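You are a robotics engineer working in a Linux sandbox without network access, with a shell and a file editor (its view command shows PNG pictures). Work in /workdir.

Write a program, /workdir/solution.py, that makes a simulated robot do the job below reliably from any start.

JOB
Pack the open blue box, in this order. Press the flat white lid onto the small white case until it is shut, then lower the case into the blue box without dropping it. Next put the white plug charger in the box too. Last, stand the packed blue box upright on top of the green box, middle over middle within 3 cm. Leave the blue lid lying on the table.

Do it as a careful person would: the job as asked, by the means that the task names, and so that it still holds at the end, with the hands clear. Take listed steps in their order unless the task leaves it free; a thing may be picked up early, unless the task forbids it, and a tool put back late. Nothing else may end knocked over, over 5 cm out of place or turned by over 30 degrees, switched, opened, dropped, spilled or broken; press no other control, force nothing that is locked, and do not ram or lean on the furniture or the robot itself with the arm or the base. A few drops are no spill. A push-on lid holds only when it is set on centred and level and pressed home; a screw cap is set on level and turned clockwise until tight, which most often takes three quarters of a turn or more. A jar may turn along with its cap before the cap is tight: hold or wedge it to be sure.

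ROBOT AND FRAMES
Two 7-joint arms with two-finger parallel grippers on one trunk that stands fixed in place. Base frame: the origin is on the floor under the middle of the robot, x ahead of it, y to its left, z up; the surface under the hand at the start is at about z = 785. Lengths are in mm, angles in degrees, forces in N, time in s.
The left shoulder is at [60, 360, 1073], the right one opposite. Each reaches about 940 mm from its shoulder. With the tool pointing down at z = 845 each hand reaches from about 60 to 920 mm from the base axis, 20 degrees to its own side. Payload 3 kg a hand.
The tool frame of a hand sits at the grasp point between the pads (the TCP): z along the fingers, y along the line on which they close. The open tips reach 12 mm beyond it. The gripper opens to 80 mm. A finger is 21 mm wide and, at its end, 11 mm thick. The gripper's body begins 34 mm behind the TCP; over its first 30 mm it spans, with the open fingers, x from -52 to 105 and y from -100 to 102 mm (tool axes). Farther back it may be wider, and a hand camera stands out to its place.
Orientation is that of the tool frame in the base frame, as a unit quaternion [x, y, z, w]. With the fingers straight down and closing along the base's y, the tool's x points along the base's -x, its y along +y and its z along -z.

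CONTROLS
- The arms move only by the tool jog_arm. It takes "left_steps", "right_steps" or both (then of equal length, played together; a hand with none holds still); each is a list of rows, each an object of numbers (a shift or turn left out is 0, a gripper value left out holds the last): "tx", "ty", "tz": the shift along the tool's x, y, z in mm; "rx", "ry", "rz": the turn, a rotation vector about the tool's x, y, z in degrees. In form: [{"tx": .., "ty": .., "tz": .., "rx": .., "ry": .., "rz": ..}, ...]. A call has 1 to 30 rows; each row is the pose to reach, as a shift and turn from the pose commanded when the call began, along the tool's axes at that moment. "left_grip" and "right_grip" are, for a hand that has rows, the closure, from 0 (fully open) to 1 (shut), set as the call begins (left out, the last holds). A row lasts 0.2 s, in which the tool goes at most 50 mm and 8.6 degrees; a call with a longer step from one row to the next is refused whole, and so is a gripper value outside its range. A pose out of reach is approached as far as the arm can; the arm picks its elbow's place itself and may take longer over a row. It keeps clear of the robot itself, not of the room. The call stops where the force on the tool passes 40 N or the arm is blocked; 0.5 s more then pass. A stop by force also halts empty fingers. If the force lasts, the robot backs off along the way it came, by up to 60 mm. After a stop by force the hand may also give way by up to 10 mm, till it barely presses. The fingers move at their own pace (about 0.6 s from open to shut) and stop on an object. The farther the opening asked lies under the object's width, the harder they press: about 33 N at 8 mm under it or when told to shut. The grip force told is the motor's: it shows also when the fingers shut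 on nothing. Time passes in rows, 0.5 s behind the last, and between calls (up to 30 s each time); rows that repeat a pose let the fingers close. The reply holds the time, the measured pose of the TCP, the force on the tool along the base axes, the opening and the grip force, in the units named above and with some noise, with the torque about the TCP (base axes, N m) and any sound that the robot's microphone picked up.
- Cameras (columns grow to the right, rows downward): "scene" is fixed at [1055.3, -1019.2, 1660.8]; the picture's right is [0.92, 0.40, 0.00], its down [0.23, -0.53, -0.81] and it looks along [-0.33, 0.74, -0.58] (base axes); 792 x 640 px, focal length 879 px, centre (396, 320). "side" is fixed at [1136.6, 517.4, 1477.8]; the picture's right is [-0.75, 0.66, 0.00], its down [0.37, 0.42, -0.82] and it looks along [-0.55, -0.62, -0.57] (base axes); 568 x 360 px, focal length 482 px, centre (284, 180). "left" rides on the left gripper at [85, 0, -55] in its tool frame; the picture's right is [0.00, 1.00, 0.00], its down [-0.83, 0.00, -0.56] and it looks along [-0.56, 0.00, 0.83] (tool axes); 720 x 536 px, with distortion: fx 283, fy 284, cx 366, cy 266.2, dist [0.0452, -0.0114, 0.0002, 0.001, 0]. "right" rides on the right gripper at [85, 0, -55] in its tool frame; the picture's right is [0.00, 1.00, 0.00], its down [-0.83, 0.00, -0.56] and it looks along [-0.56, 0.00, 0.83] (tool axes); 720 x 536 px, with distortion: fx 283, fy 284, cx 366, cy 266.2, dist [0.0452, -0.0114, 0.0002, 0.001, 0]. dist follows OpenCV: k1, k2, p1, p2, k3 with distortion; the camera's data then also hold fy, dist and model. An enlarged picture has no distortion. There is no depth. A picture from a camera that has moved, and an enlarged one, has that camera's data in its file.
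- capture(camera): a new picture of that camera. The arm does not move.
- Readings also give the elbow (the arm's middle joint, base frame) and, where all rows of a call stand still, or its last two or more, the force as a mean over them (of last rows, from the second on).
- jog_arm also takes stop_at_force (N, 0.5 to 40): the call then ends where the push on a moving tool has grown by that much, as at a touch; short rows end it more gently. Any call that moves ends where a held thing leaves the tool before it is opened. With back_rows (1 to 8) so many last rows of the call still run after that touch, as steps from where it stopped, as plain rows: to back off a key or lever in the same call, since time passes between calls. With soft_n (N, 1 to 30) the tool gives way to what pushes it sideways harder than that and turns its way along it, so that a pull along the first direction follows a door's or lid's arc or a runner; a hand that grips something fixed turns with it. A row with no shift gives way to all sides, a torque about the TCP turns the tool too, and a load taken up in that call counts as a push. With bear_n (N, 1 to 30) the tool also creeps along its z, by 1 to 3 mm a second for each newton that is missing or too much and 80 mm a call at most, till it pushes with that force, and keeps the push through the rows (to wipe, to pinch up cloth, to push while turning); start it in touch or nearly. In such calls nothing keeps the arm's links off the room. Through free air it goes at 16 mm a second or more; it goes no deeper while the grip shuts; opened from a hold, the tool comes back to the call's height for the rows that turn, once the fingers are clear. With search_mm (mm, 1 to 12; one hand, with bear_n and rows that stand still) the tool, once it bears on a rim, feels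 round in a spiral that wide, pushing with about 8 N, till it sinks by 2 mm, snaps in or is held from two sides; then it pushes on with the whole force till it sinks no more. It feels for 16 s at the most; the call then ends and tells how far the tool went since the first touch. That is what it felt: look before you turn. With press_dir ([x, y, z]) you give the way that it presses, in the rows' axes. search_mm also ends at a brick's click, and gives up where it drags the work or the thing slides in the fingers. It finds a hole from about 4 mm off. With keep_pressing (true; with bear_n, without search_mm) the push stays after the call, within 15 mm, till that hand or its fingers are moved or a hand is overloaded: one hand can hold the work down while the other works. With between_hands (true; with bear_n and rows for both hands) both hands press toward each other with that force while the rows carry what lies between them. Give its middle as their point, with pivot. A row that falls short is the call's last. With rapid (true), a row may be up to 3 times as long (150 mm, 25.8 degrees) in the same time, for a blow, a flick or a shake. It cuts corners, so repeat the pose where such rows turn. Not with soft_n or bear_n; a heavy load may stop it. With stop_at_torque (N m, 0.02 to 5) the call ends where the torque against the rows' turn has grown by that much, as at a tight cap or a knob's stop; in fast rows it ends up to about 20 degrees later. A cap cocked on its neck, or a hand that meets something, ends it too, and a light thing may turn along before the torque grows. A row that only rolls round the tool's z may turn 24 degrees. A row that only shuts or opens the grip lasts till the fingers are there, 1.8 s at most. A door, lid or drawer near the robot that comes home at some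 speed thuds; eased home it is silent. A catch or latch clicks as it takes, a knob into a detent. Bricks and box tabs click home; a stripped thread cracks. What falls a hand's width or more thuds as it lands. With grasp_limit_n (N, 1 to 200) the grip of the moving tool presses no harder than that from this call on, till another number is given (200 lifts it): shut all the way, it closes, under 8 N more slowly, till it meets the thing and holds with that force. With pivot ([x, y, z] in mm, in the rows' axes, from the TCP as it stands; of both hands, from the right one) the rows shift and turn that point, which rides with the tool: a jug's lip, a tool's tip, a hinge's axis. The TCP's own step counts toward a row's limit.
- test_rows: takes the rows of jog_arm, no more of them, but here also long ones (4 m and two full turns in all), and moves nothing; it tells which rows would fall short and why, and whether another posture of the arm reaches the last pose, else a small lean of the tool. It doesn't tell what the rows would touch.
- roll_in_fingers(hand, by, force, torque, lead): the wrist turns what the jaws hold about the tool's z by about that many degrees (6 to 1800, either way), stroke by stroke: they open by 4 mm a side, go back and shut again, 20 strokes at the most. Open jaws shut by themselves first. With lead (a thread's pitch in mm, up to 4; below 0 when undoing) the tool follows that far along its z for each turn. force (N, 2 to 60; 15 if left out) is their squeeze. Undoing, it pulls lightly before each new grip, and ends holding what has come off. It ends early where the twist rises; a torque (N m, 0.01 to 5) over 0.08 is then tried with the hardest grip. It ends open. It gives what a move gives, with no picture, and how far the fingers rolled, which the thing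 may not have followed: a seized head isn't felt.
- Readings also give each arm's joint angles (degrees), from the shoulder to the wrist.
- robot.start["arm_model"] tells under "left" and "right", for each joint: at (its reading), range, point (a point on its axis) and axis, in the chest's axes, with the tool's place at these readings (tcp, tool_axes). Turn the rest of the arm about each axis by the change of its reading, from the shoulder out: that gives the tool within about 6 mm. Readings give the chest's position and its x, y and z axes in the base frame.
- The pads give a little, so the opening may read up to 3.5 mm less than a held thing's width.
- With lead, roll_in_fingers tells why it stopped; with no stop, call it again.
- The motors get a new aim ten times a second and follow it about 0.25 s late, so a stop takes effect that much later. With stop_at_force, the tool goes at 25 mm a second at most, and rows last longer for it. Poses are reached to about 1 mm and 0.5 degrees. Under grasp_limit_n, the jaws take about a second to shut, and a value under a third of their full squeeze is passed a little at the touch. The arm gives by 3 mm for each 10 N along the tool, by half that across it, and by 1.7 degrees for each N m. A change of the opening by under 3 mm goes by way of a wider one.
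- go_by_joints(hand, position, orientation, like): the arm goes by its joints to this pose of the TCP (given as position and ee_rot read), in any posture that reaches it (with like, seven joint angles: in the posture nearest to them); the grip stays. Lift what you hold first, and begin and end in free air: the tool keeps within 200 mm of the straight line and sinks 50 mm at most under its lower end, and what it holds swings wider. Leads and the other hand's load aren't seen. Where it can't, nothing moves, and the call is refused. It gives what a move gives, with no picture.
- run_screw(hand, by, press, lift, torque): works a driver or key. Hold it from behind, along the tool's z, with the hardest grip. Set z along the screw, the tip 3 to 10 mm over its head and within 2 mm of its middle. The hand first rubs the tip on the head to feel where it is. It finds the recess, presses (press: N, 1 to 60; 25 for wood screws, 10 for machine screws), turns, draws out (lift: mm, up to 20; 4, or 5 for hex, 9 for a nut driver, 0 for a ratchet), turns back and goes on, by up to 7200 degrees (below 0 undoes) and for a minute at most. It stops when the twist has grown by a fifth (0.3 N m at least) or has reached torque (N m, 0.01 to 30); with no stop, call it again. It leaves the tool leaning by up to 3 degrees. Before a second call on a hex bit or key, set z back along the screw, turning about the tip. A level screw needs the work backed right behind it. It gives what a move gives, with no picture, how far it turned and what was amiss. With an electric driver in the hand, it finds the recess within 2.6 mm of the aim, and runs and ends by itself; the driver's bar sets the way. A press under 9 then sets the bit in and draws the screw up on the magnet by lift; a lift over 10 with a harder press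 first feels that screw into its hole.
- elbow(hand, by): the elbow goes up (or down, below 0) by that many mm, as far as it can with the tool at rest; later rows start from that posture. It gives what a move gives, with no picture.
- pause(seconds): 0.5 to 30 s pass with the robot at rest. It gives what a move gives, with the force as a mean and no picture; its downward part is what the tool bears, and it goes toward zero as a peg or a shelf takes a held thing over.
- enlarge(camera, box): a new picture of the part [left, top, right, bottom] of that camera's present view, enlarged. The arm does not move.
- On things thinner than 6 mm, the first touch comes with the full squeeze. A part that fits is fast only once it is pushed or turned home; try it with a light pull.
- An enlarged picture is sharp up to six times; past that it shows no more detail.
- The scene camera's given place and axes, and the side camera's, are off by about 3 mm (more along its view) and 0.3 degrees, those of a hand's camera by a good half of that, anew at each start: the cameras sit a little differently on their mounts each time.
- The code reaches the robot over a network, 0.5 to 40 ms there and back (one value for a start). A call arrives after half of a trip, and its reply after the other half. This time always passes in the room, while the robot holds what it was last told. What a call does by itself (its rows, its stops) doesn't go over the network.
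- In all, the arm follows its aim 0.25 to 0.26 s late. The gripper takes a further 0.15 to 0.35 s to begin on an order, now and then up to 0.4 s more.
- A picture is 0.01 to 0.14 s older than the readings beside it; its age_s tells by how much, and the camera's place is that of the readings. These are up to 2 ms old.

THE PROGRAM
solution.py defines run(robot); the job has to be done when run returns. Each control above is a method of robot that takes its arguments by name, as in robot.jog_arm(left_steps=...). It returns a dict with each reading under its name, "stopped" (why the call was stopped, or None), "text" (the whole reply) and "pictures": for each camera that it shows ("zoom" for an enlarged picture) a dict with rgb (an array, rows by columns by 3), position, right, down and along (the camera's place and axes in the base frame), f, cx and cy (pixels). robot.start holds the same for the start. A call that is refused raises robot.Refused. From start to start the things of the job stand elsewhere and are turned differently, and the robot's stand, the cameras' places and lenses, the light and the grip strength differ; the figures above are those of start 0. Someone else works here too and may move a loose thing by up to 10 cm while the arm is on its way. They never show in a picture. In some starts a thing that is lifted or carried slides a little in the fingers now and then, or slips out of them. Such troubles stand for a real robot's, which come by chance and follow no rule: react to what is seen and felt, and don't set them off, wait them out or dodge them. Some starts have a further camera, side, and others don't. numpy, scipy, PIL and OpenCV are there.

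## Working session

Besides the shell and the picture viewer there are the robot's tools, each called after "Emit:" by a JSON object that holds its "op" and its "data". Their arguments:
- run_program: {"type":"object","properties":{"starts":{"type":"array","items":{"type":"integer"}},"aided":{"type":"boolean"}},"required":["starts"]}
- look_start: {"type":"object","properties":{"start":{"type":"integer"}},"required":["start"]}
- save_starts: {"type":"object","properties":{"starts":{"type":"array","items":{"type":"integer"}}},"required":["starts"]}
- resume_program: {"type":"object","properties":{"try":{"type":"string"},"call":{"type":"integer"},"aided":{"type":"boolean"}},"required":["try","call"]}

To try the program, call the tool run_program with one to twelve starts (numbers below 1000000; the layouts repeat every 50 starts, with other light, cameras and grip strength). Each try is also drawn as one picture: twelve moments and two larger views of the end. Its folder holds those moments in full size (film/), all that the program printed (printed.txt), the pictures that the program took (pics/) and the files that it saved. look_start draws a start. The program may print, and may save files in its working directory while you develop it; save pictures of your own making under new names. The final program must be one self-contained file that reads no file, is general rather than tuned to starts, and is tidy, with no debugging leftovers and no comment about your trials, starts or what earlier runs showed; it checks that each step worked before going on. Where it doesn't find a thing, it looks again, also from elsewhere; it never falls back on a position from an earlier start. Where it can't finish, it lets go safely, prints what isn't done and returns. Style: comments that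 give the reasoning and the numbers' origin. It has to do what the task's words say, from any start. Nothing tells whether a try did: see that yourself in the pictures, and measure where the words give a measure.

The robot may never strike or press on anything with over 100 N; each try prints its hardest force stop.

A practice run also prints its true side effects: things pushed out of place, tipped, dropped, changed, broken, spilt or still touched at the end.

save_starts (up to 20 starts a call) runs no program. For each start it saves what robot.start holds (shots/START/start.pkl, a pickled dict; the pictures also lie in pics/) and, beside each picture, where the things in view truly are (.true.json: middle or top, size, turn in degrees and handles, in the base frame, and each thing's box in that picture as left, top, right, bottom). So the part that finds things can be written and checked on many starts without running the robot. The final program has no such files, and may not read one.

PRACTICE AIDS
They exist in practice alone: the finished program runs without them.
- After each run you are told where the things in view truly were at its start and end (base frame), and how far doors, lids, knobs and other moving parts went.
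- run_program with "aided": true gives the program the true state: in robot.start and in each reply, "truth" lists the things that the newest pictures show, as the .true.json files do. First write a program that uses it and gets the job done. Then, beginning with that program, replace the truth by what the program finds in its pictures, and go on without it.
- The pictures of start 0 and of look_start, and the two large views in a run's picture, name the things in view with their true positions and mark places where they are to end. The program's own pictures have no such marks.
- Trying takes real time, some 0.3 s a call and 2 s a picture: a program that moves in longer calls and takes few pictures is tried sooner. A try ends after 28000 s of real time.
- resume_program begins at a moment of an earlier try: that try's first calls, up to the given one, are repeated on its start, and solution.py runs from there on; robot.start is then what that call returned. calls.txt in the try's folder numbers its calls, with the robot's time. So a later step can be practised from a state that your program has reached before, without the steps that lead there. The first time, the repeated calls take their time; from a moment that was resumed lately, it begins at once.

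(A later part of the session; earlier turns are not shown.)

View /tmp/m_0.png

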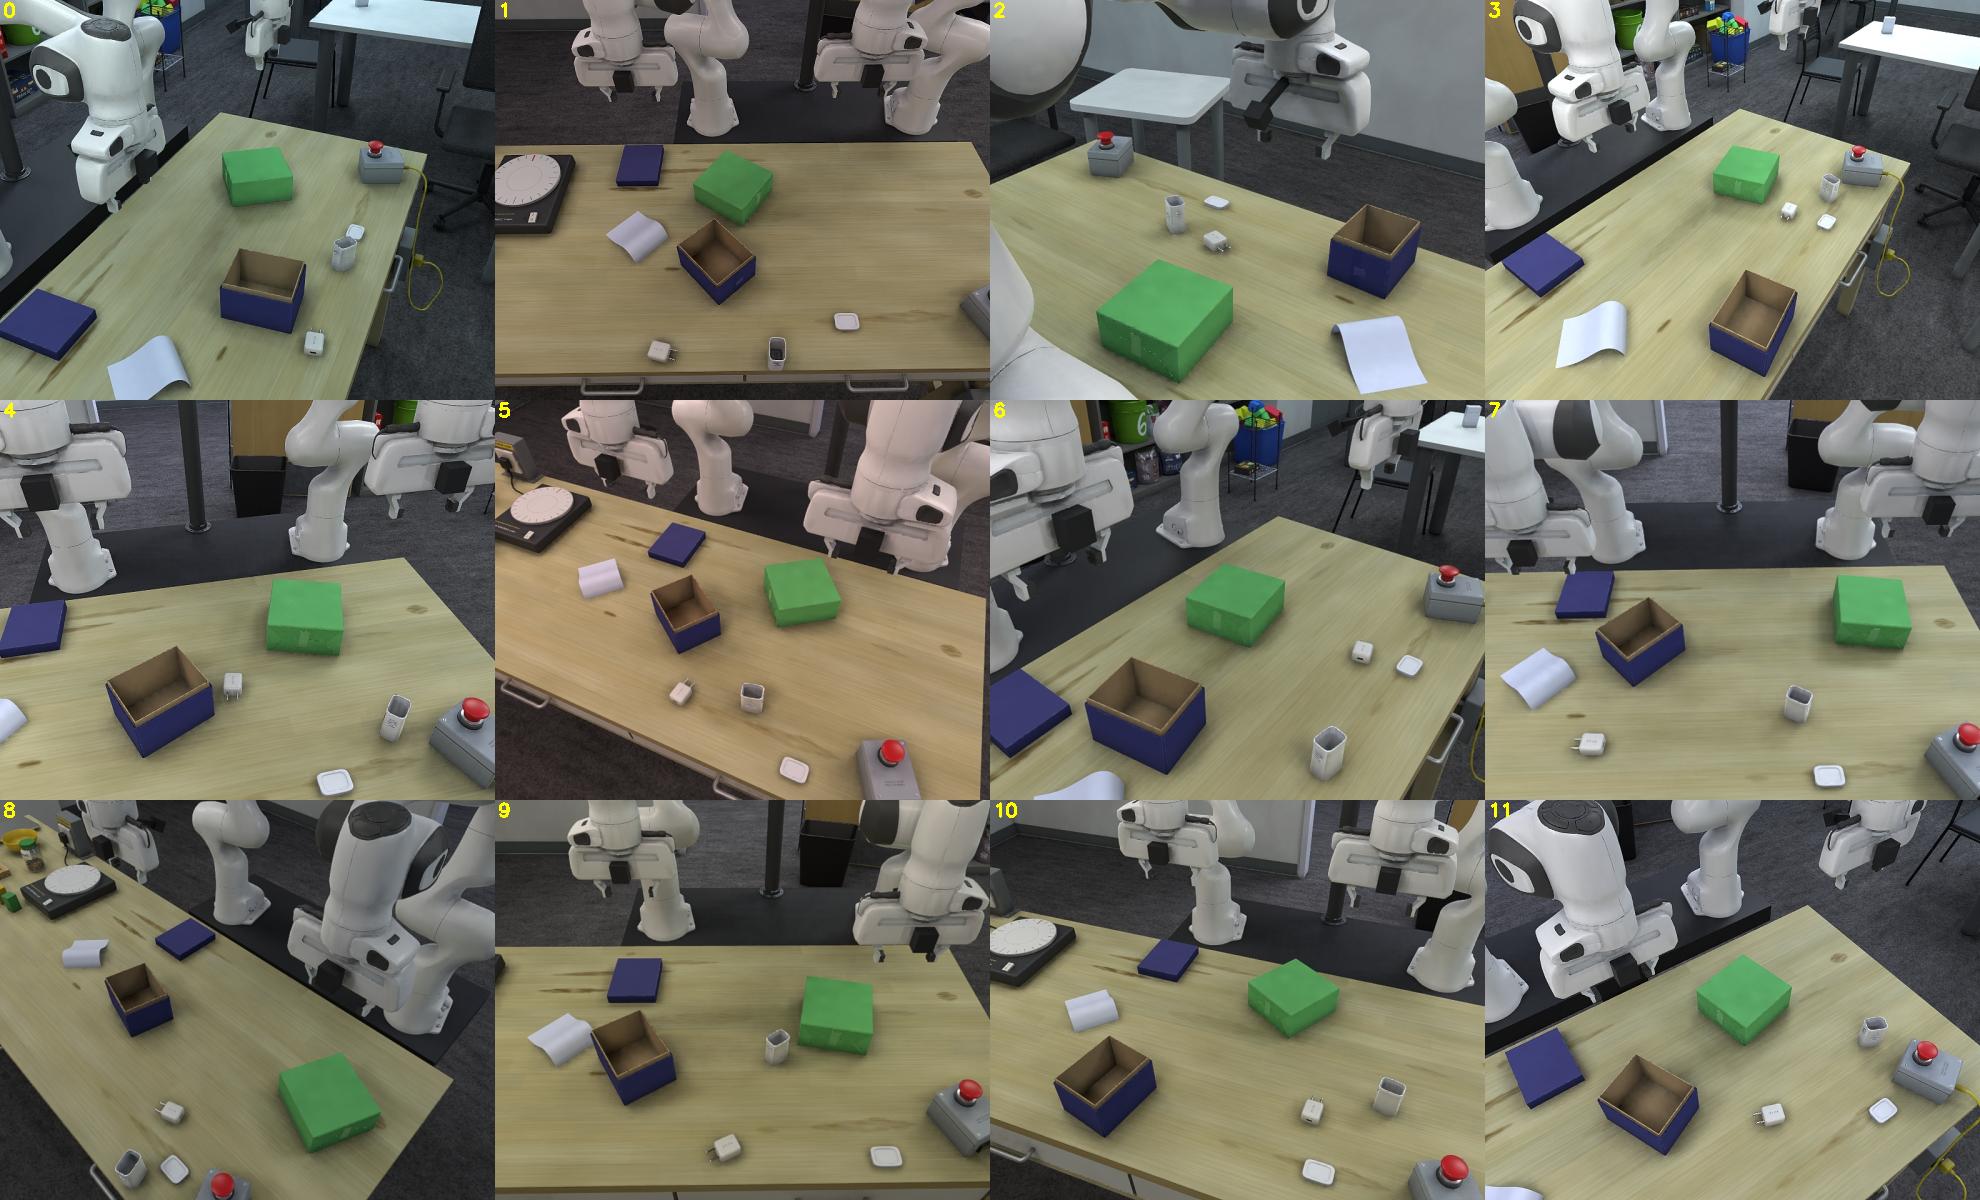

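View /tmp/m_24.png

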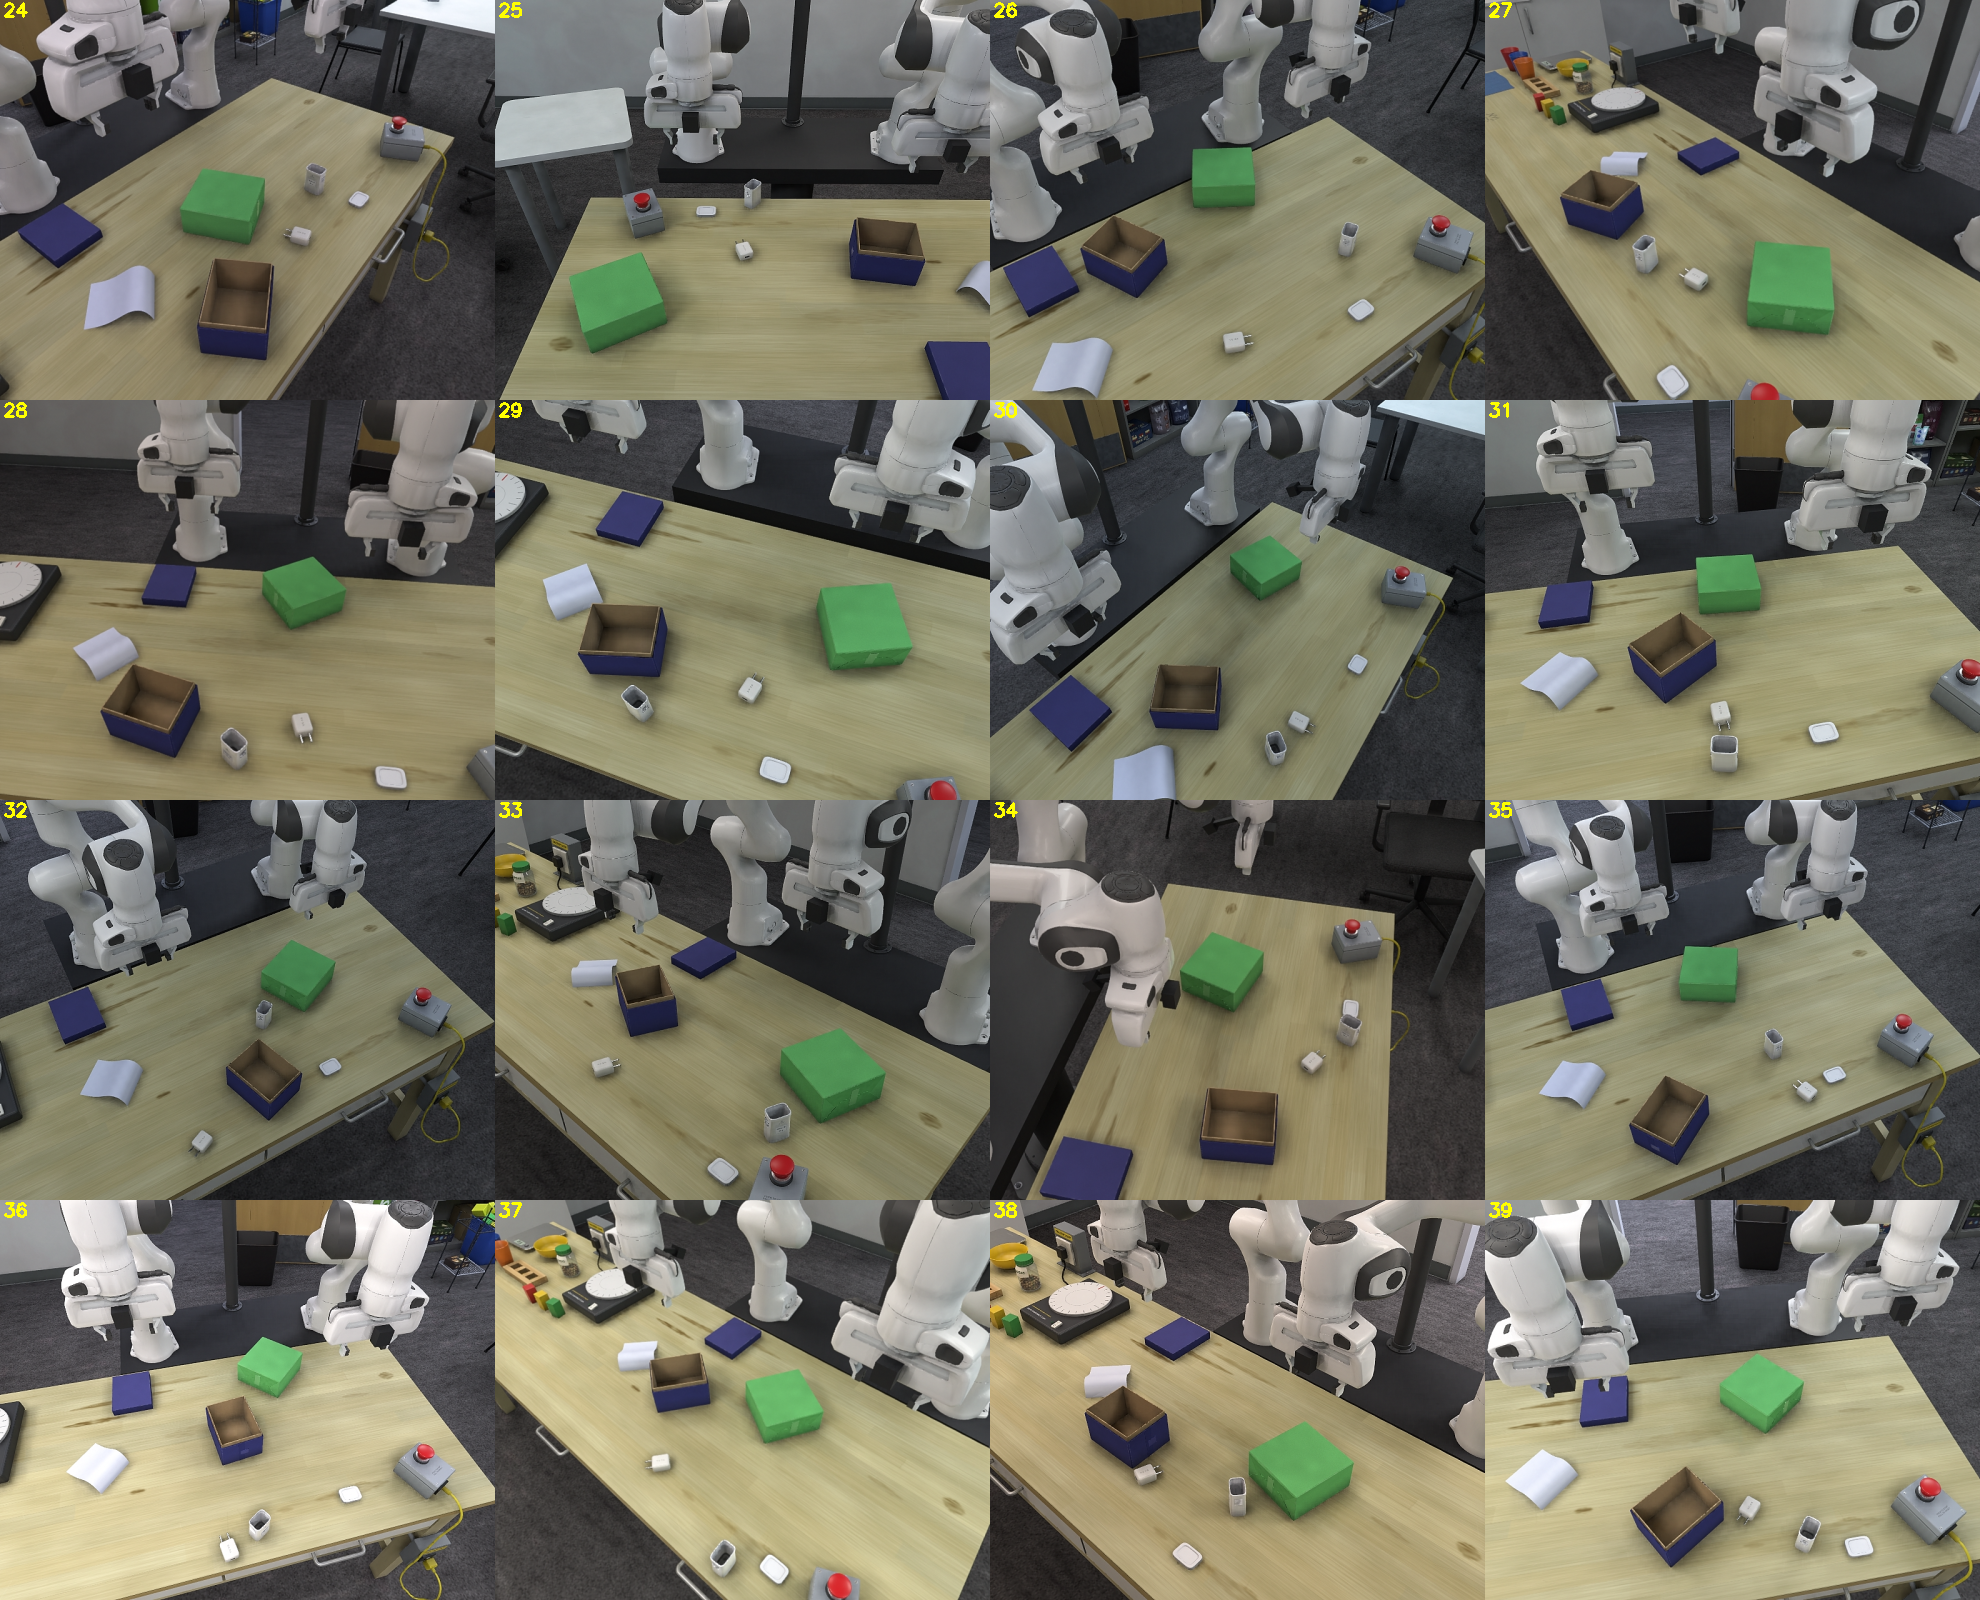

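```bash
cd /workdir; cat > solution.py <<'E'
import numpy as np, cv2, time
from scipy.spatial.transform import Rotation as Rot
def pose(r,h): return np.array(r[h+'_position']), Rot.from_quat(r[h+'_ee_rot']).as_matrix()
def down(yaw): return Rot.from_euler('z',yaw,degrees=True).as_matrix()@np.diag([-1.,1,-1])
def proj(c,p):
    d=np.array(p)-c['position']; z=d@c['along']; return c['cx']+c['f']*(d@c['right'])/z, c['cy']+c['f']*(d@c['down'])/z
def run(robot):
    st={'r':robot.start}
    def go(h,p,R,**k):
        p0,R0=pose(st['r'],h); d=R0.T@(np.array(p)-p0); w=Rot.from_matrix(R0.T@R).as_rotvec(degrees=True)
        n=int(max(np.linalg.norm(d)/40,np.linalg.norm(w)/8))+1
        rows=[dict(zip('tx ty tz rx ry rz'.split(),map(float,np.r_[d,w]*(i+1)/n))) for i in range(n)]
        t=time.time()
        st['r']=r=robot.jog_arm(**{h+'_steps':rows},**k); print(r['text'],list(r['pictures']),time.time()-t); return r
    def zoom(cam,p,w):
        c=robot.capture(camera=cam)['pictures'][cam]
        u,v=proj(c,p); r=robot.enlarge(camera=cam,box=[int(u-w),int(v-w),int(u+w),int(v+w)])
        print(r['text'],{k:(x if k!='rgb' else x.shape) for k,x in r['pictures']['zoom'].items()})
    lid=[820,172,790]; case=[686,67,830]; ch=[738,-72,797]; box=[754,-216,840]
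    for c in ('scene','side'):
        for p in (lid,case,ch): zoom(c,p,50)
    go('left',[790,172,900],down(0)); zoom('left',lid,90)
    go('left',[800,172,830],down(0)); zoom('left',lid,120)
    go('left',[800,172,930],down(0))
    go('left',[686,67,930],down(-15)); zoom('left',case,120)
    go('left',[686,67,885],down(-15)); zoom('left',case,150)
    go('left',[686,67,950],down(-15))
    go('left',[500,300,1000],down(0),left_grip=1)
    zoom('scene',[500,300,1060],130);zoom('side',[500,300,1060],130)
    go('right',[738,-72,950],down(0))
    go('right',[754,-216,950],down(0));zoom('right',box,200)
    go('right',[700,-72,950],down(80));zoom('right',ch,80)
    zoom('scene',[700,-72,1000],130);zoom('side',[700,-72,1000],130)
    print(robot.test_rows(right_steps=[{'tx':-400}])['text'])
E
```

```text
(no output)
```

Emit:
{"op": "run_program", "data": {"starts": [12]}}

```text
start 12: the program crashed; ended at 12 s after 29 calls; force stops 0; side effects: none; picture: runs/003_start12/film.png
truly, at the start (base frame, mm): small case middle [686.0, 67.0, 820.0], turned -105.0 degrees; box middle [754.0, -216.0, 833.0], turned -81.0 degrees; plug charger middle [738.0, -72.0, 797.0], turned 171.0 degrees; box middle [481.0, -61.0, 824.0], turned -14.0 degrees; small case lid middle [820.0, 172.0, 790.0], turned 90.0 degrees; stop button middle [794.0, 408.0, 884.0], slid to 0.0 (shut 0.0, open 6.0); curled paper middle [580.0, -439.0, 803.0]; box lid middle [320.0, -378.0, 798.0], turned 90.0 degrees; stop button box middle [827.0, 423.0, 827.0], turned 24.0 degrees
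truly, at the end (base frame, mm): small case middle [686.0, 67.0, 820.0], turned -105.0 degrees; box middle [754.0, -216.0, 833.0], turned -81.0 degrees; plug charger middle [738.0, -72.0, 797.0], turned 171.0 degrees; box middle [481.0, -61.0, 824.0], turned -14.0 degrees; stop button middle [794.0, 408.0, 884.0], slid to 0.0 (shut 0.0, open 6.0); stop button box middle [827.0, 423.0, 827.0], turned 24.0 degrees; small case lid middle [820.0, 172.0, 790.0], turned 90.0 degrees; curled paper middle [580.0, -439.0, 803.0]; right table drawer middle [724.0, 162.0, 656.0], slid to 0.0 (shut 0.0, open 340.0); box lid middle [320.0, -378.0, 798.0], turned 90.0 degrees
truly, parts that move: stop button slides from 0 (shut) to 6 (open) mm: 0 at the start, 0 to 0 on the way, 0 at the end; right table drawer slides from 0 (shut) to 340 (open) mm: 0 at the start, 0 to 0 on the way, 0 at the end
-0.8268]), 'f': 517.2, 'cx': 363.8, 'cy': 249.3, 'age_s': 0.134, 'rgb': (540, 720, 3)}
time: 9.7
left_position: [687.4, 66.0, 952.6]
left_ee_rot: [0.129, 0.992, -0.002, -0.003]
left_contact_force: [0.6, 0.4, -0.1]
left_torque: [0.04, -0.01, -0.02]
left_opening: 80.2
left_gripper_force: 0.1
left_joint angles: [17.9, 32.4, 8.7, 90.4, -5.0, 57.9, 13.2]
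left_elbow: [281.2, 275.6, 1299.5]
right_position: [525.0, -235.6, 1160.3]
right_ee_rot: [0.0, 1.0, 0.0, 0.0]
right_contact_force: [0.4, -0.2, 0.2]
right_torque: [0.0, 0.01, -0.02]
right_opening: 80.0
right_gripper_force: 0.0
right_joint angles: [6.3, -14.4, 7.8, 121.1, 2.0, 73.2, 13.3]
right_elbow: [59.1, -350.2, 1394.1]
left joints allow a turn about the tool's z of: [240.0, -120.0]
chest position: [-0.1, 0.0, 1073.0]
chest axes: [[1.0, 0.0, 0.0], [0.0, 1.0, 0.0], [0.0, 0.0, 1.0]] [] 1.850250482559204
time: 11.8
left_position: [499.7, 300.3, 997.1]
left_ee_rot: [0.001, 1.0, 0.0, 0.001]
left_contact_force: [0.2, 0.1, -0.4]
left_torque: [0.01, 0.02, 0.0]
left_opening: 0.0
left_gripper_force: 24.5
left_joint angles: [6.2, -12.1, 1.5, 144.0, 0.5, 47.9, 7.2]
left_elbow: [74.8, 357.4, 1397.7]
right_position: [525.5, -235.6, 1159.9]
right_ee_rot: [0.0, 1.0, 0.0, -0.001]
right_contact_force: [-0.1, -0.1, -0.7]
right_torque: [0.0, 0.02, 0.05]
right_opening: 80.0
right_gripper_force: 0.0
right_joint angles: [6.3, -14.4, 7.8, 121.1, 2.0, 73.2, 13.3]
right_elbow: [59.3, -347.5, 1398.8]
left joints allow a turn about the tool's z of: [220.0, -110.0]
chest position: [0.2, -0.1, 1073.0]
chest axes: [[1.0, 0.0001, -0.0003], [-0.0001, 1.0, 0.0001], [0.0003, -0.0001, 1.0]] [] 2.425163745880127
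Traceback (most recent call last):
  File "solution.py", line 29, in run
    zoom('scene',[500,300,1060],130);zoom('side',[500,300,1060],130)
    ~~~~^^^^^^^^^^^^^^^^^^^^^^^^^^^^
  File "solution.py", line 17, in zoom
    u,v=proj(c,p); r=robot.enlarge(camera=cam,box=[int(u-w),int(v-w),int(u+w),int(v+w)])
                     ~~~~~~~~~~~~~^^^^^^^^^^^^^^^^^^^^^^^^^^^^^^^^^^^^^^^^^^^^^^^^^^^^^^
Refused: -24 is not a number from 0 to 640
```

```bash
cd /workdir; ls -R runs/003_start12 | head -80; cat runs/003_start12/calls.txt | cut -c1-200; grep -n "^time\|position\|rgb" runs/003_start12/printed.txt | cut -c1-400 | head -40
```

```text
runs/003_start12:
calls.txt
film
film.png
pics
printed.txt
solution.py

runs/003_start12/film:
00_0s.png
01_0s.png
02_0s.png
03_0s.png
04_0s.png
05_0s.png
06_0s.png
07_7s.png
08_7s.png
09_12s.png
10_12s.png
11_12s.png

runs/003_start12/pics:
000_left.json
000_left.png
000_right.json
000_right.png
000_scene.json
000_scene.png
000_side.json
000_side.png
001_scene.json
001_scene.png
002_zoom.json
002_zoom.png
003_scene.json
003_scene.png
004_zoom.json
004_zoom.png
005_scene.json
005_scene.png
006_zoom.json
006_zoom.png
007_side.json
007_side.png
008_zoom.json
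008_zoom.png
009_side.json
009_side.png
010_zoom.json
010_zoom.png
011_side.json
011_side.png
012_zoom.json
012_zoom.png
014_left.json
014_left.png
015_zoom.json
015_zoom.png
017_left.json
017_left.png
018_zoom.json
018_zoom.png
022_left.json
022_left.png
023_zoom.json
023_zoom.png
025_left.json
025_left.png
026_zoom.json
026_zoom.png
029_scene.json
029_scene.png
1 0.1 s capture
2 0.1 s enlarge
3 0.2 s capture
4 0.2 s enlarge
5 0.3 s capture
6 0.4 s enlarge
7 0.4 s capture
8 0.4 s enlarge
9 0.5 s capture
10 0.5 s enlarge
11 0.5 s capture
12 0.6 s enlarge
13 2.5 s jog_arm
14 2.5 s capture
15 2.6 s enlarge
16 3.5 s jog_arm
17 3.5 s capture
18 3.6 s enlarge
19 4.7 s jog_arm
20 6.8 s jog_arm
21 6.9 s capture
22 6.9 s enlarge
23 7.9 s jog_arm
24 7.9 s capture
25 7.9 s enlarge
26 9.7 s jog_arm
27 11.8 s jog_arm
28 11.8 s capture
1:6.40 times; it has an f, cx and cy of its own {'position': array([1158. , -327.8, 1516.5]), 'right': array([0.4786, 0.878 , 0.    ]), 'down': array([ 0.6162, -0.3359, -0.7124]), 'along': array([-0.6255,  0.341 , -0.7017]), 'f': 4465.6, 'cx': -986.4, 'cy': -384.0, 'age_s': 0.108, 'rgb': (640, 792, 3)}
2:6.40 times; it has an f, cx and cy of its own {'position': array([1158. , -327.8, 1516.5]), 'right': array([0.4786, 0.878 , 0.    ]), 'down': array([ 0.6162, -0.3359, -0.7124]), 'along': array([-0.6255,  0.341 , -0.7017]), 'f': 4465.6, 'cx': -192.8, 'cy': 0.0, 'age_s': 0.107, 'rgb': (640, 792, 3)}
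3:6.40 times; it has an f, cx and cy of its own {'position': array([1158. , -327.8, 1516.5]), 'right': array([0.4786, 0.878 , 0.    ]), 'down': array([ 0.6162, -0.3359, -0.7124]), 'along': array([-0.6255,  0.341 , -0.7017]), 'f': 4465.6, 'cx': 274.4, 'cy': -550.4, 'age_s': 0.117, 'rgb': (640, 792, 3)}
4:3.60 times; it has an f, cx and cy of its own {'position': array([1707.5, -566.1, 1967.9]), 'right': array([0.4504, 0.8928, 0.    ]), 'down': array([ 0.5644, -0.2847, -0.7748]), 'along': array([-0.6918,  0.349 , -0.6322]), 'f': 1780.4, 'cx': -0.4, 'cy': -39.6, 'age_s': 0.121, 'rgb': (360, 568, 3)}
5:3.60 times; it has an f, cx and cy of its own {'position': array([1707.5, -566.1, 1967.9]), 'right': array([0.4504, 0.8928, 0.    ]), 'down': array([ 0.5644, -0.2847, -0.7748]), 'along': array([-0.6918,  0.349 , -0.6322]), 'f': 1780.4, 'cx': 172.4, 'cy': 46.8, 'age_s': 0.124, 'rgb': (360, 568, 3)}
6:3.60 times; it has an f, cx and cy of its own {'position': array([1707.5, -566.1, 1967.9]), 'right': array([0.4504, 0.8928, 0.    ]), 'down': array([ 0.5644, -0.2847, -0.7748]), 'along': array([-0.6918,  0.349 , -0.6322]), 'f': 1780.4, 'cx': 280.4, 'cy': -64.8, 'age_s': 0.127, 'rgb': (360, 568, 3)}
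7:time: 2.5
8:left_position: [791.1, 172.1, 899.5]
16:right_position: [524.7, -235.6, 1160.6]
25:chest position: [-0.4, 0.0, 1073.0]
27:3.02 times; it has an f, cx and cy of its own {'position': array([707.2, 171.5, 954.7]), 'right': array([-5.e-04,  1.e+00,  5.e-04]), 'down': array([8.273e-01, 1.000e-04, 5.618e-01]), 'along': array([ 5.618e-01,  7.000e-04, -8.273e-01]), 'f': 855.5, 'cx': 360.1, 'cy': 267.5, 'age_s': 0.112, 'rgb': (540, 720, 3)}
28:time: 3.5
29:left_position: [799.2, 170.5, 830.8]
37:right_position: [524.8, -235.6, 1160.3]
46:chest position: [-0.3, -0.1, 1073.0]
48:2.29 times; it has an f, cx and cy of its own {'position': array([714.7, 169.7, 885.6]), 'right': array([-1.1e-03,  1.0e+00,  7.0e-04]), 'down': array([8.263e-01, 4.000e-04, 5.632e-01]), 'along': array([ 0.5632,  0.0012, -0.8263]), 'f': 647.8, 'cx': 351.3, 'cy': 121.1, 'age_s': 0.131, 'rgb': (540, 720, 3)}
49:time: 4.7
50:left_position: [799.3, 174.2, 929.3]
58:right_position: [525.2, -235.4, 1160.2]
67:chest position: [0.1, 0.1, 1073.0]
69:time: 6.8
70:left_position: [684.2, 67.1, 928.5]
78:right_position: [525.0, -235.6, 1160.3]
87:chest position: [-0.1, 0.0, 1073.0]
89:2.28 times; it has an f, cx and cy of its own {'position': array([602.2,  88.2, 982.8]), 'right': array([0.2545, 0.9671, 0.0017]), 'down': array([ 0.7954, -0.2103,  0.5685]), 'along': array([ 0.5501, -0.1433, -0.8227]), 'f': 644.3, 'cx': 360.2, 'cy': 328.1, 'age_s': 0.115, 'rgb': (540, 720, 3)}
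90:time: 7.9
91:left_position: [687.6, 67.4, 885.9]
99:right_position: [524.9, -235.6, 1160.3]
108:chest position: [-0.2, 0.0, 1073.0]
110:1.83 times; it has an f, cx and cy of its own {'position': array([606.5,  89.1, 941. ]), 'right': array([0.2636, 0.9646, 0.0035]), 'down': array([ 0.797 , -0.2199,  0.5626]), 'along': array([ 0.5434, -0.1455, -0.8268]), 'f': 517.2, 'cx': 363.8, 'cy': 249.3, 'age_s': 0.134, 'rgb': (540, 720, 3)}
111:time: 9.7
112:left_position: [687.4, 66.0, 952.6]
120:right_position: [525.0, -235.6, 1160.3]
129:chest position: [-0.1, 0.0, 1073.0]
131:time: 11.8
132:left_position: [499.7, 300.3, 997.1]
140:right_position: [525.5, -235.6, 1159.9]
149:chest position: [0.2, -0.1, 1073.0]
```

View /tmp/a.png

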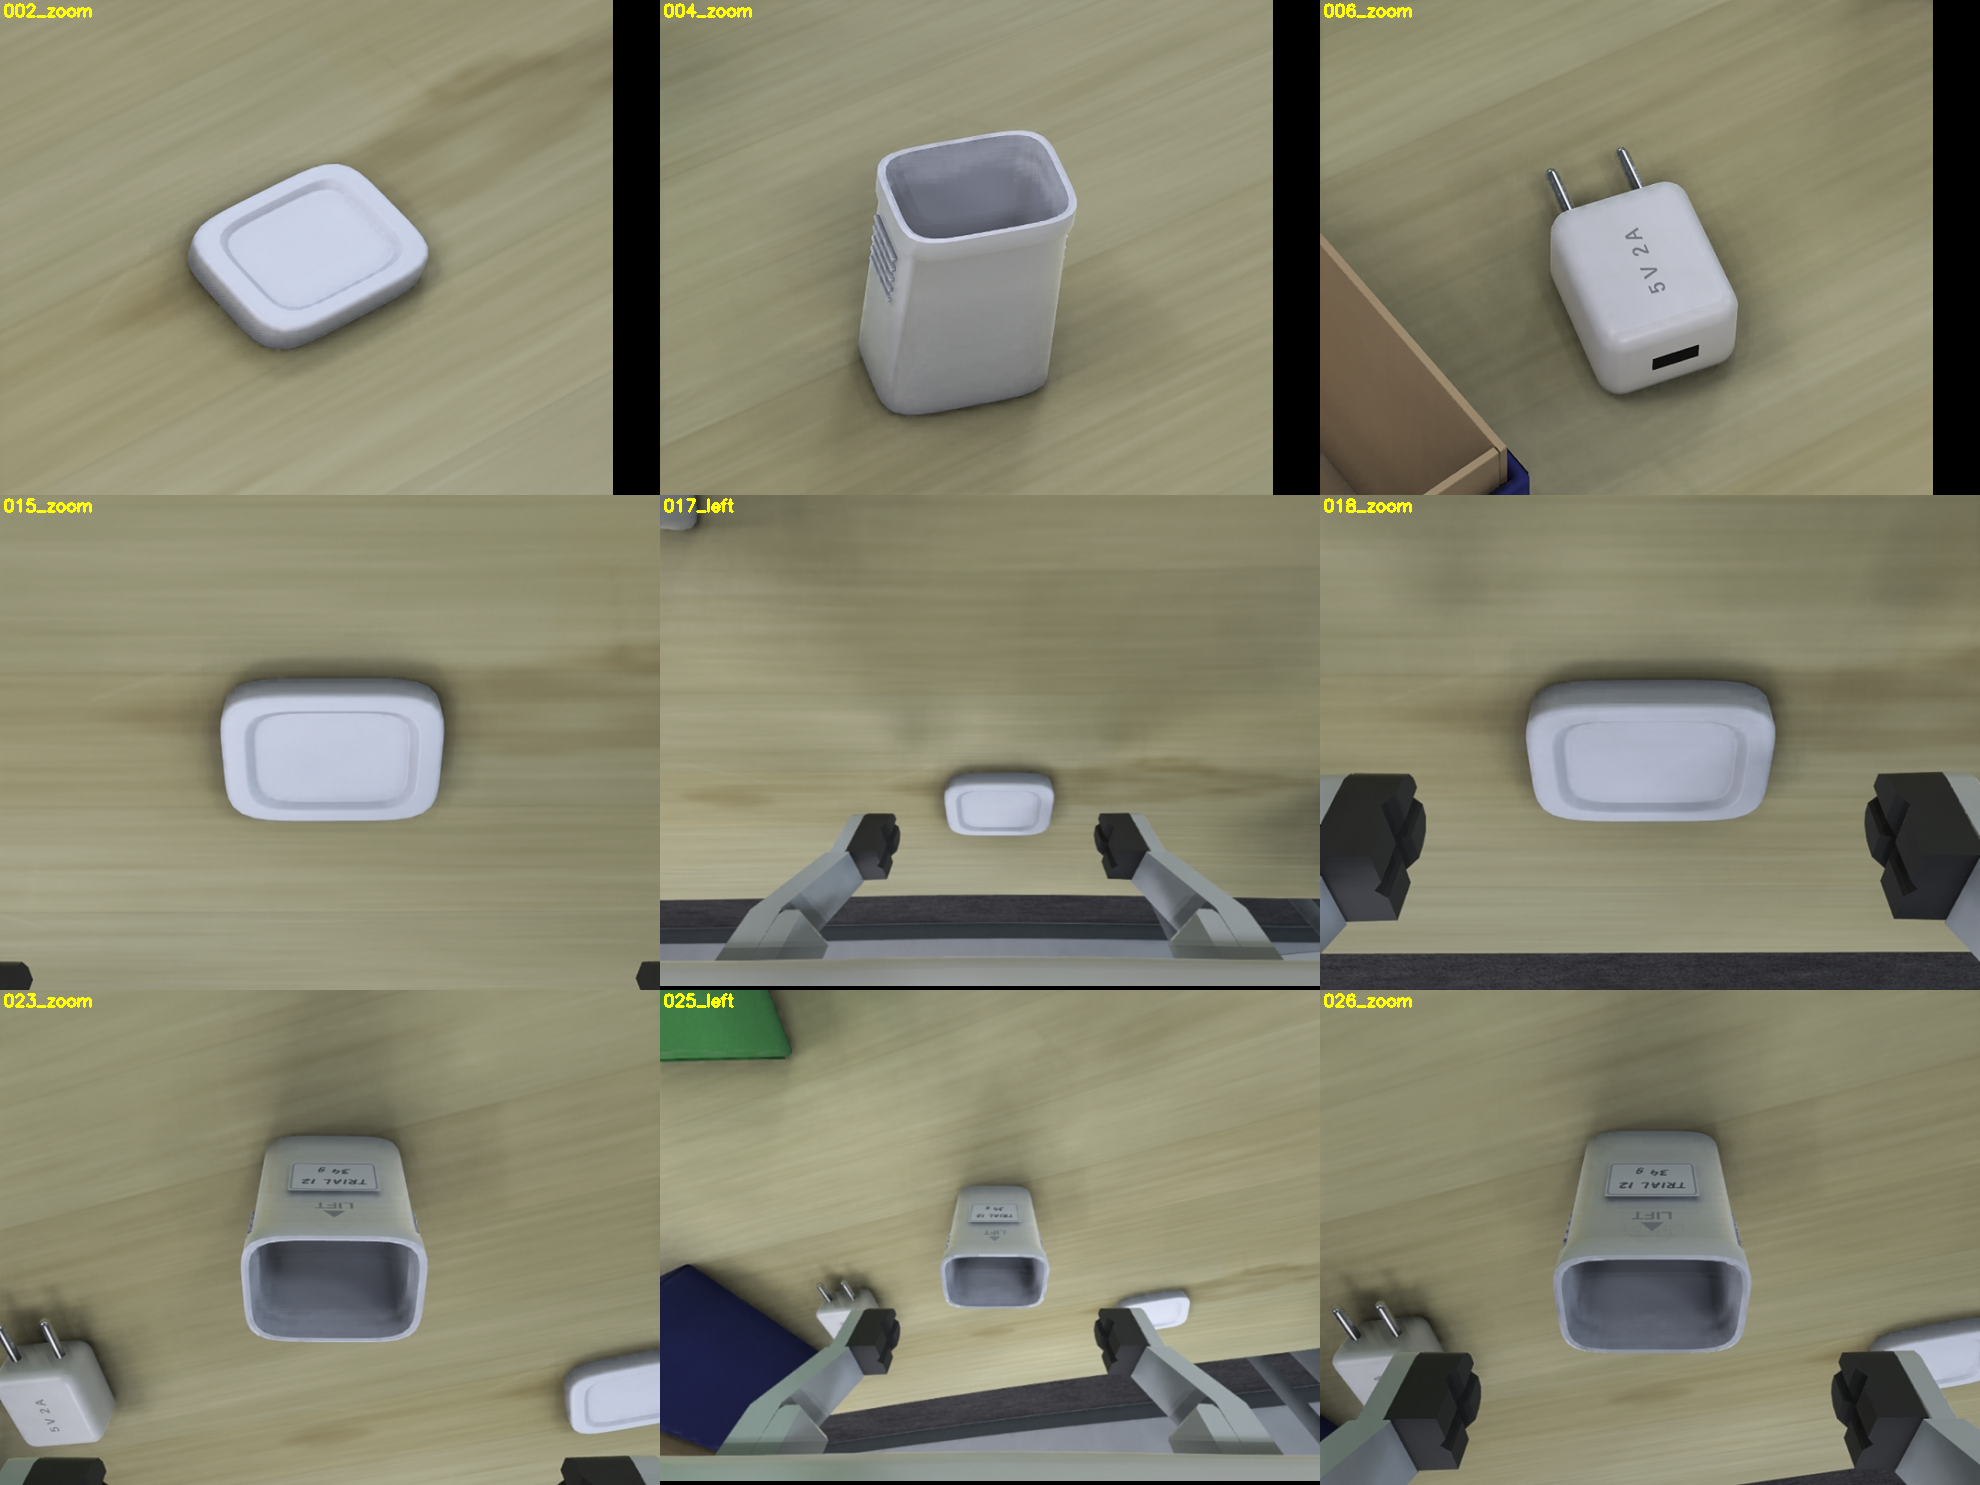

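```bash
cd /workdir; cat > xlib.py <<'E'
import numpy as np, cv2, time
from scipy.spatial.transform import Rotation as Rot
np.set_printoptions(precision=2,suppress=True,linewidth=160)
def pose(r,h): return np.array(r[h+'_position']), Rot.from_quat(r[h+'_ee_rot']).as_matrix()
def down(yaw,pitch=0,roll=0): return Rot.from_euler('z',yaw,degrees=True).as_matrix()@np.diag([-1.,1,-1])@Rot.from_euler('YX',[pitch,roll],degrees=True).as_matrix()
def proj(c,p):
    d=np.array(p)-c['position']; z=d@c['along']; return c['cx']+c['f']*(d@c['right'])/z, c['cy']+c['f']*(d@c['down'])/z
class X:
    def __init__(s,robot): s.robot=robot; s.r=robot.start
    def show(s,h,tag=''):
        r=s.r; p,R=pose(r,h)
        extra=[l for l in r['text'].split('\n') if not l.startswith(('left_','right_','chest','time','left joints','right joints'))]
        print(tag,'t',r['time'],h,p,'yaw %.1f'%np.degrees(np.arctan2(-R[0,1],R[1,1])),'z',R[:,2].round(3),'F',r[h+'_contact_force'],'T',r[h+'_torque'],'open',r[h+'_opening'],r[h+'_gripper_force'],'q',r[h+'_joint angles'],r['stopped'],extra,[k for k in r if not k.startswith(('left_','right_','chest','time','text','pictures','stopped','truth'))])
    def rows(s,h,p,R,v=40,w_=8,hold=0):
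        p0,R0=pose(s.r,h); d=R0.T@(np.array(p)-p0); w=Rot.from_matrix(R0.T@R).as_rotvec(degrees=True)
        n=min(30-hold,int(max(np.linalg.norm(d)/v,np.linalg.norm(w)/w_))+1)
        rows=[dict(zip('tx ty tz rx ry rz'.split(),map(float,np.r_[d,w]*(i+1)/n))) for i in range(n)]
        return rows+rows[-1:]*hold
    def go(s,h,p,R,v=40,hold=0,**k):
        s.r=s.robot.jog_arm(**{h+'_steps':s.rows(h,p,R,v,hold=hold)},**k); s.show(h,'go '+str(np.array(p))); return s.r
    def grip(s,h,g,n=5,**k):
        s.r=s.robot.jog_arm(**{h+'_steps':[{}]*n,h+'_grip':g},**k); s.show(h,'grip'); return s.r
    def zoom(s,cam,p,w):
        c=s.robot.capture(camera=cam)['pictures'][cam]; H,W=c['rgb'].shape[:2]
        u,v=proj(c,p); u=np.clip(u,w,W-w); v=np.clip(v,w,H-w)
        return s.robot.enlarge(camera=cam,box=[int(u-w),int(v-w),int(u+w),int(v+w)])['pictures']['zoom']
E
cat > e.py <<'E'
def run(robot):
    x=X(robot); go=x.go
    lid=np.array([820,172,790]); case=np.array([686,67,830])
    print(robot.test_rows(right_steps=[{'tx':-100},{'tx':-400},{'tx':-400,'rz':170}]))
    go('left',[790,172,900],down(0,-10)); 
    go('left',[815,172,830],down(0,-10),hold=2); 
    go('left',[820,172,800],down(0,-10),hold=2); 
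    go('left',[820,172,790],down(0,-10),stop_at_force=4); 
    p,R=pose(x.r,'left')
    go('left',p+[0,0,1.5],R,hold=2)
    x.grip('left',1,grasp_limit_n=20); x.zoom('left',lid,130)
    go('left',[800,172,900],down(0,-10),hold=2); x.zoom('left',[800,172,890],130)
    go('left',[600,150,1000],down(0),hold=2)
    x.zoom('scene',[600,150,1060],130);x.zoom('side',[600,150,1060],70)
    go('left',[700,150,1100],down(-45,-100),hold=2)
    x.zoom('scene',[700,150,1100],60);x.zoom('scene',[650,200,1100],150)
    go('left',[700,150,1100],down(45,0),hold=2)
    x.zoom('scene',[700,150,1160],150);x.zoom('side',[700,150,1160],70)
    go('left',[686,67,900],down(-15,-10),hold=2);x.zoom('left',[686,67,870],130)
    go('left',[686,67,875],down(-15,-10),hold=2);x.zoom('left',[686,67,860],130);x.zoom('scene',[686,67,860],60)
    for i in range(6):
        go('left',[686,67,855],down(-15,-10),v=1.5,stop_at_force=[2,4,6,6,6,6][i]); x.zoom('scene',[686,67,850],50)
    x.grip('left',0)
    go('left',[686,67,930],down(-15),hold=2);x.zoom('left',[686,67,860],130);x.zoom('scene',[686,67,850],50)
E
cat xlib.py e.py > solution.py
```

```text
(no output)
```

Emit:
{"op": "run_program", "data": {"starts": [12], "aided": true}}

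```text
start 12: the program ran to its end; ended at 41 s after 59 calls; force stops 0; side effects: none; picture: runs/004_start12/film.png
truly, at the start (base frame, mm): small case middle [686.0, 67.0, 820.0], turned -105.0 degrees; box middle [754.0, -216.0, 833.0], turned -81.0 degrees; plug charger middle [738.0, -72.0, 797.0], turned 171.0 degrees; box middle [481.0, -61.0, 824.0], turned -14.0 degrees; small case lid middle [820.0, 172.0, 790.0], turned 90.0 degrees; stop button middle [794.0, 408.0, 884.0], slid to 0.0 (shut 0.0, open 6.0); curled paper middle [580.0, -439.0, 803.0]; box lid middle [320.0, -378.0, 798.0], turned 90.0 degrees; stop button box middle [827.0, 423.0, 827.0], turned 24.0 degrees
truly, at the end (base frame, mm): small case middle [685.0, 67.0, 820.0], turned -105.0 degrees; box middle [754.0, -216.0, 833.0], turned -81.0 degrees; plug charger middle [738.0, -72.0, 797.0], turned 171.0 degrees; box middle [481.0, -61.0, 824.0], turned -14.0 degrees; small case lid middle [685.0, 67.0, 856.0], turned 75.0 degrees; right table drawer middle [724.0, 162.0, 656.0], slid to 0.0 (shut 0.0, open 340.0); stop button middle [794.0, 408.0, 884.0], slid to 0.0 (shut 0.0, open 6.0); stop button box middle [827.0, 423.0, 827.0], turned 24.0 degrees; curled paper middle [580.0, -439.0, 803.0]; box lid middle [320.0, -378.0, 798.0], turned 90.0 degrees
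truly, parts that move: stop button slides from 0 (shut) to 6 (open) mm: 0 at the start, 0 to 0 on the way, 0 at the end; right table drawer slides from 0 (shut) to 340 (open) mm: 0 at the start, 0 to 0 on the way, 0 at the end
d): the force on the tool changed by as much as was asked; the commanded pose now lies on the row's line, as far along as the tool got ["stopped in row 4 (left hand): the force on the tool changed by as much as was asked; the commanded pose now lies on the row's line, as far along as the tool got"] ["left joints allow a turn about the tool's z of"]
go [686  67 855] t 34.8 left [685.8  65.8 867. ] yaw -15.0 z [ 0.17 -0.05 -0.98] F [-0.7, 0.6, 2.2] T [0.02, -0.03, -0.02] open 57.8 18.3 q [69.0, 50.3, -50.5, 99.1, 51.0, 44.6, -18.5] stopped in row 4 (left hand): the force on the tool changed by as much as was asked; the commanded pose now lies on the row's line, as far along as the tool got ["stopped in row 4 (left hand): the force on the tool changed by as much as was asked; the commanded pose now lies on the row's line, as far along as the tool got"] ["left joints allow a turn about the tool's z of"]
go [686  67 855] t 36.3 left [686.3  65.7 867.1] yaw -15.0 z [ 0.17 -0.05 -0.98] F [0.3, -0.3, 2.5] T [0.02, -0.05, -0.03] open 57.8 18.1 q [68.7, 50.3, -50.4, 98.9, 50.8, 44.8, -18.4] stopped in row 4 (left hand): the force on the tool changed by as much as was asked; the commanded pose now lies on the row's line, as far along as the tool got ["stopped in row 4 (left hand): the force on the tool changed by as much as was asked; the commanded pose now lies on the row's line, as far along as the tool got"] ["left joints allow a turn about the tool's z of"]
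go [686  67 855] t 37.8 left [686.8  66.6 867.1] yaw -15.0 z [ 0.17 -0.05 -0.98] F [-0.1, -0.9, 0.5] T [0.04, -0.01, 0.0] open 57.8 17.7 q [68.5, 50.2, -50.2, 98.8, 50.7, 44.8, -18.4] stopped in row 4 (left hand): the force on the tool changed by as much as was asked; the commanded pose now lies on the row's line, as far along as the tool got ["stopped in row 4 (left hand): the force on the tool changed by as much as was asked; the commanded pose now lies on the row's line, as far along as the tool got"] ["left joints allow a turn about the tool's z of"]
grip t 39.6 left [686.7  66.5 867.1] yaw -15.0 z [ 0.17 -0.05 -0.98] F [-0.4, 0.2, 0.2] T [0.01, 0.01, 0.0] open 79.8 0.1 q [68.5, 50.2, -50.2, 98.9, 50.7, 44.8, -18.4] None [] ["left joints allow a turn about the tool's z of"]
go [686  67 930] t 40.9 left [687.3  68.  929.2] yaw -14.8 z [-0.  0. -1.] F [0.1, -0.1, 0.2] T [0.02, -0.01, 0.01] open 79.8 0.1 q [65.5, 47.7, -53.0, 89.4, 40.9, 64.2, -11.9] None [] ["left joints allow a turn about the tool's z of"]
```

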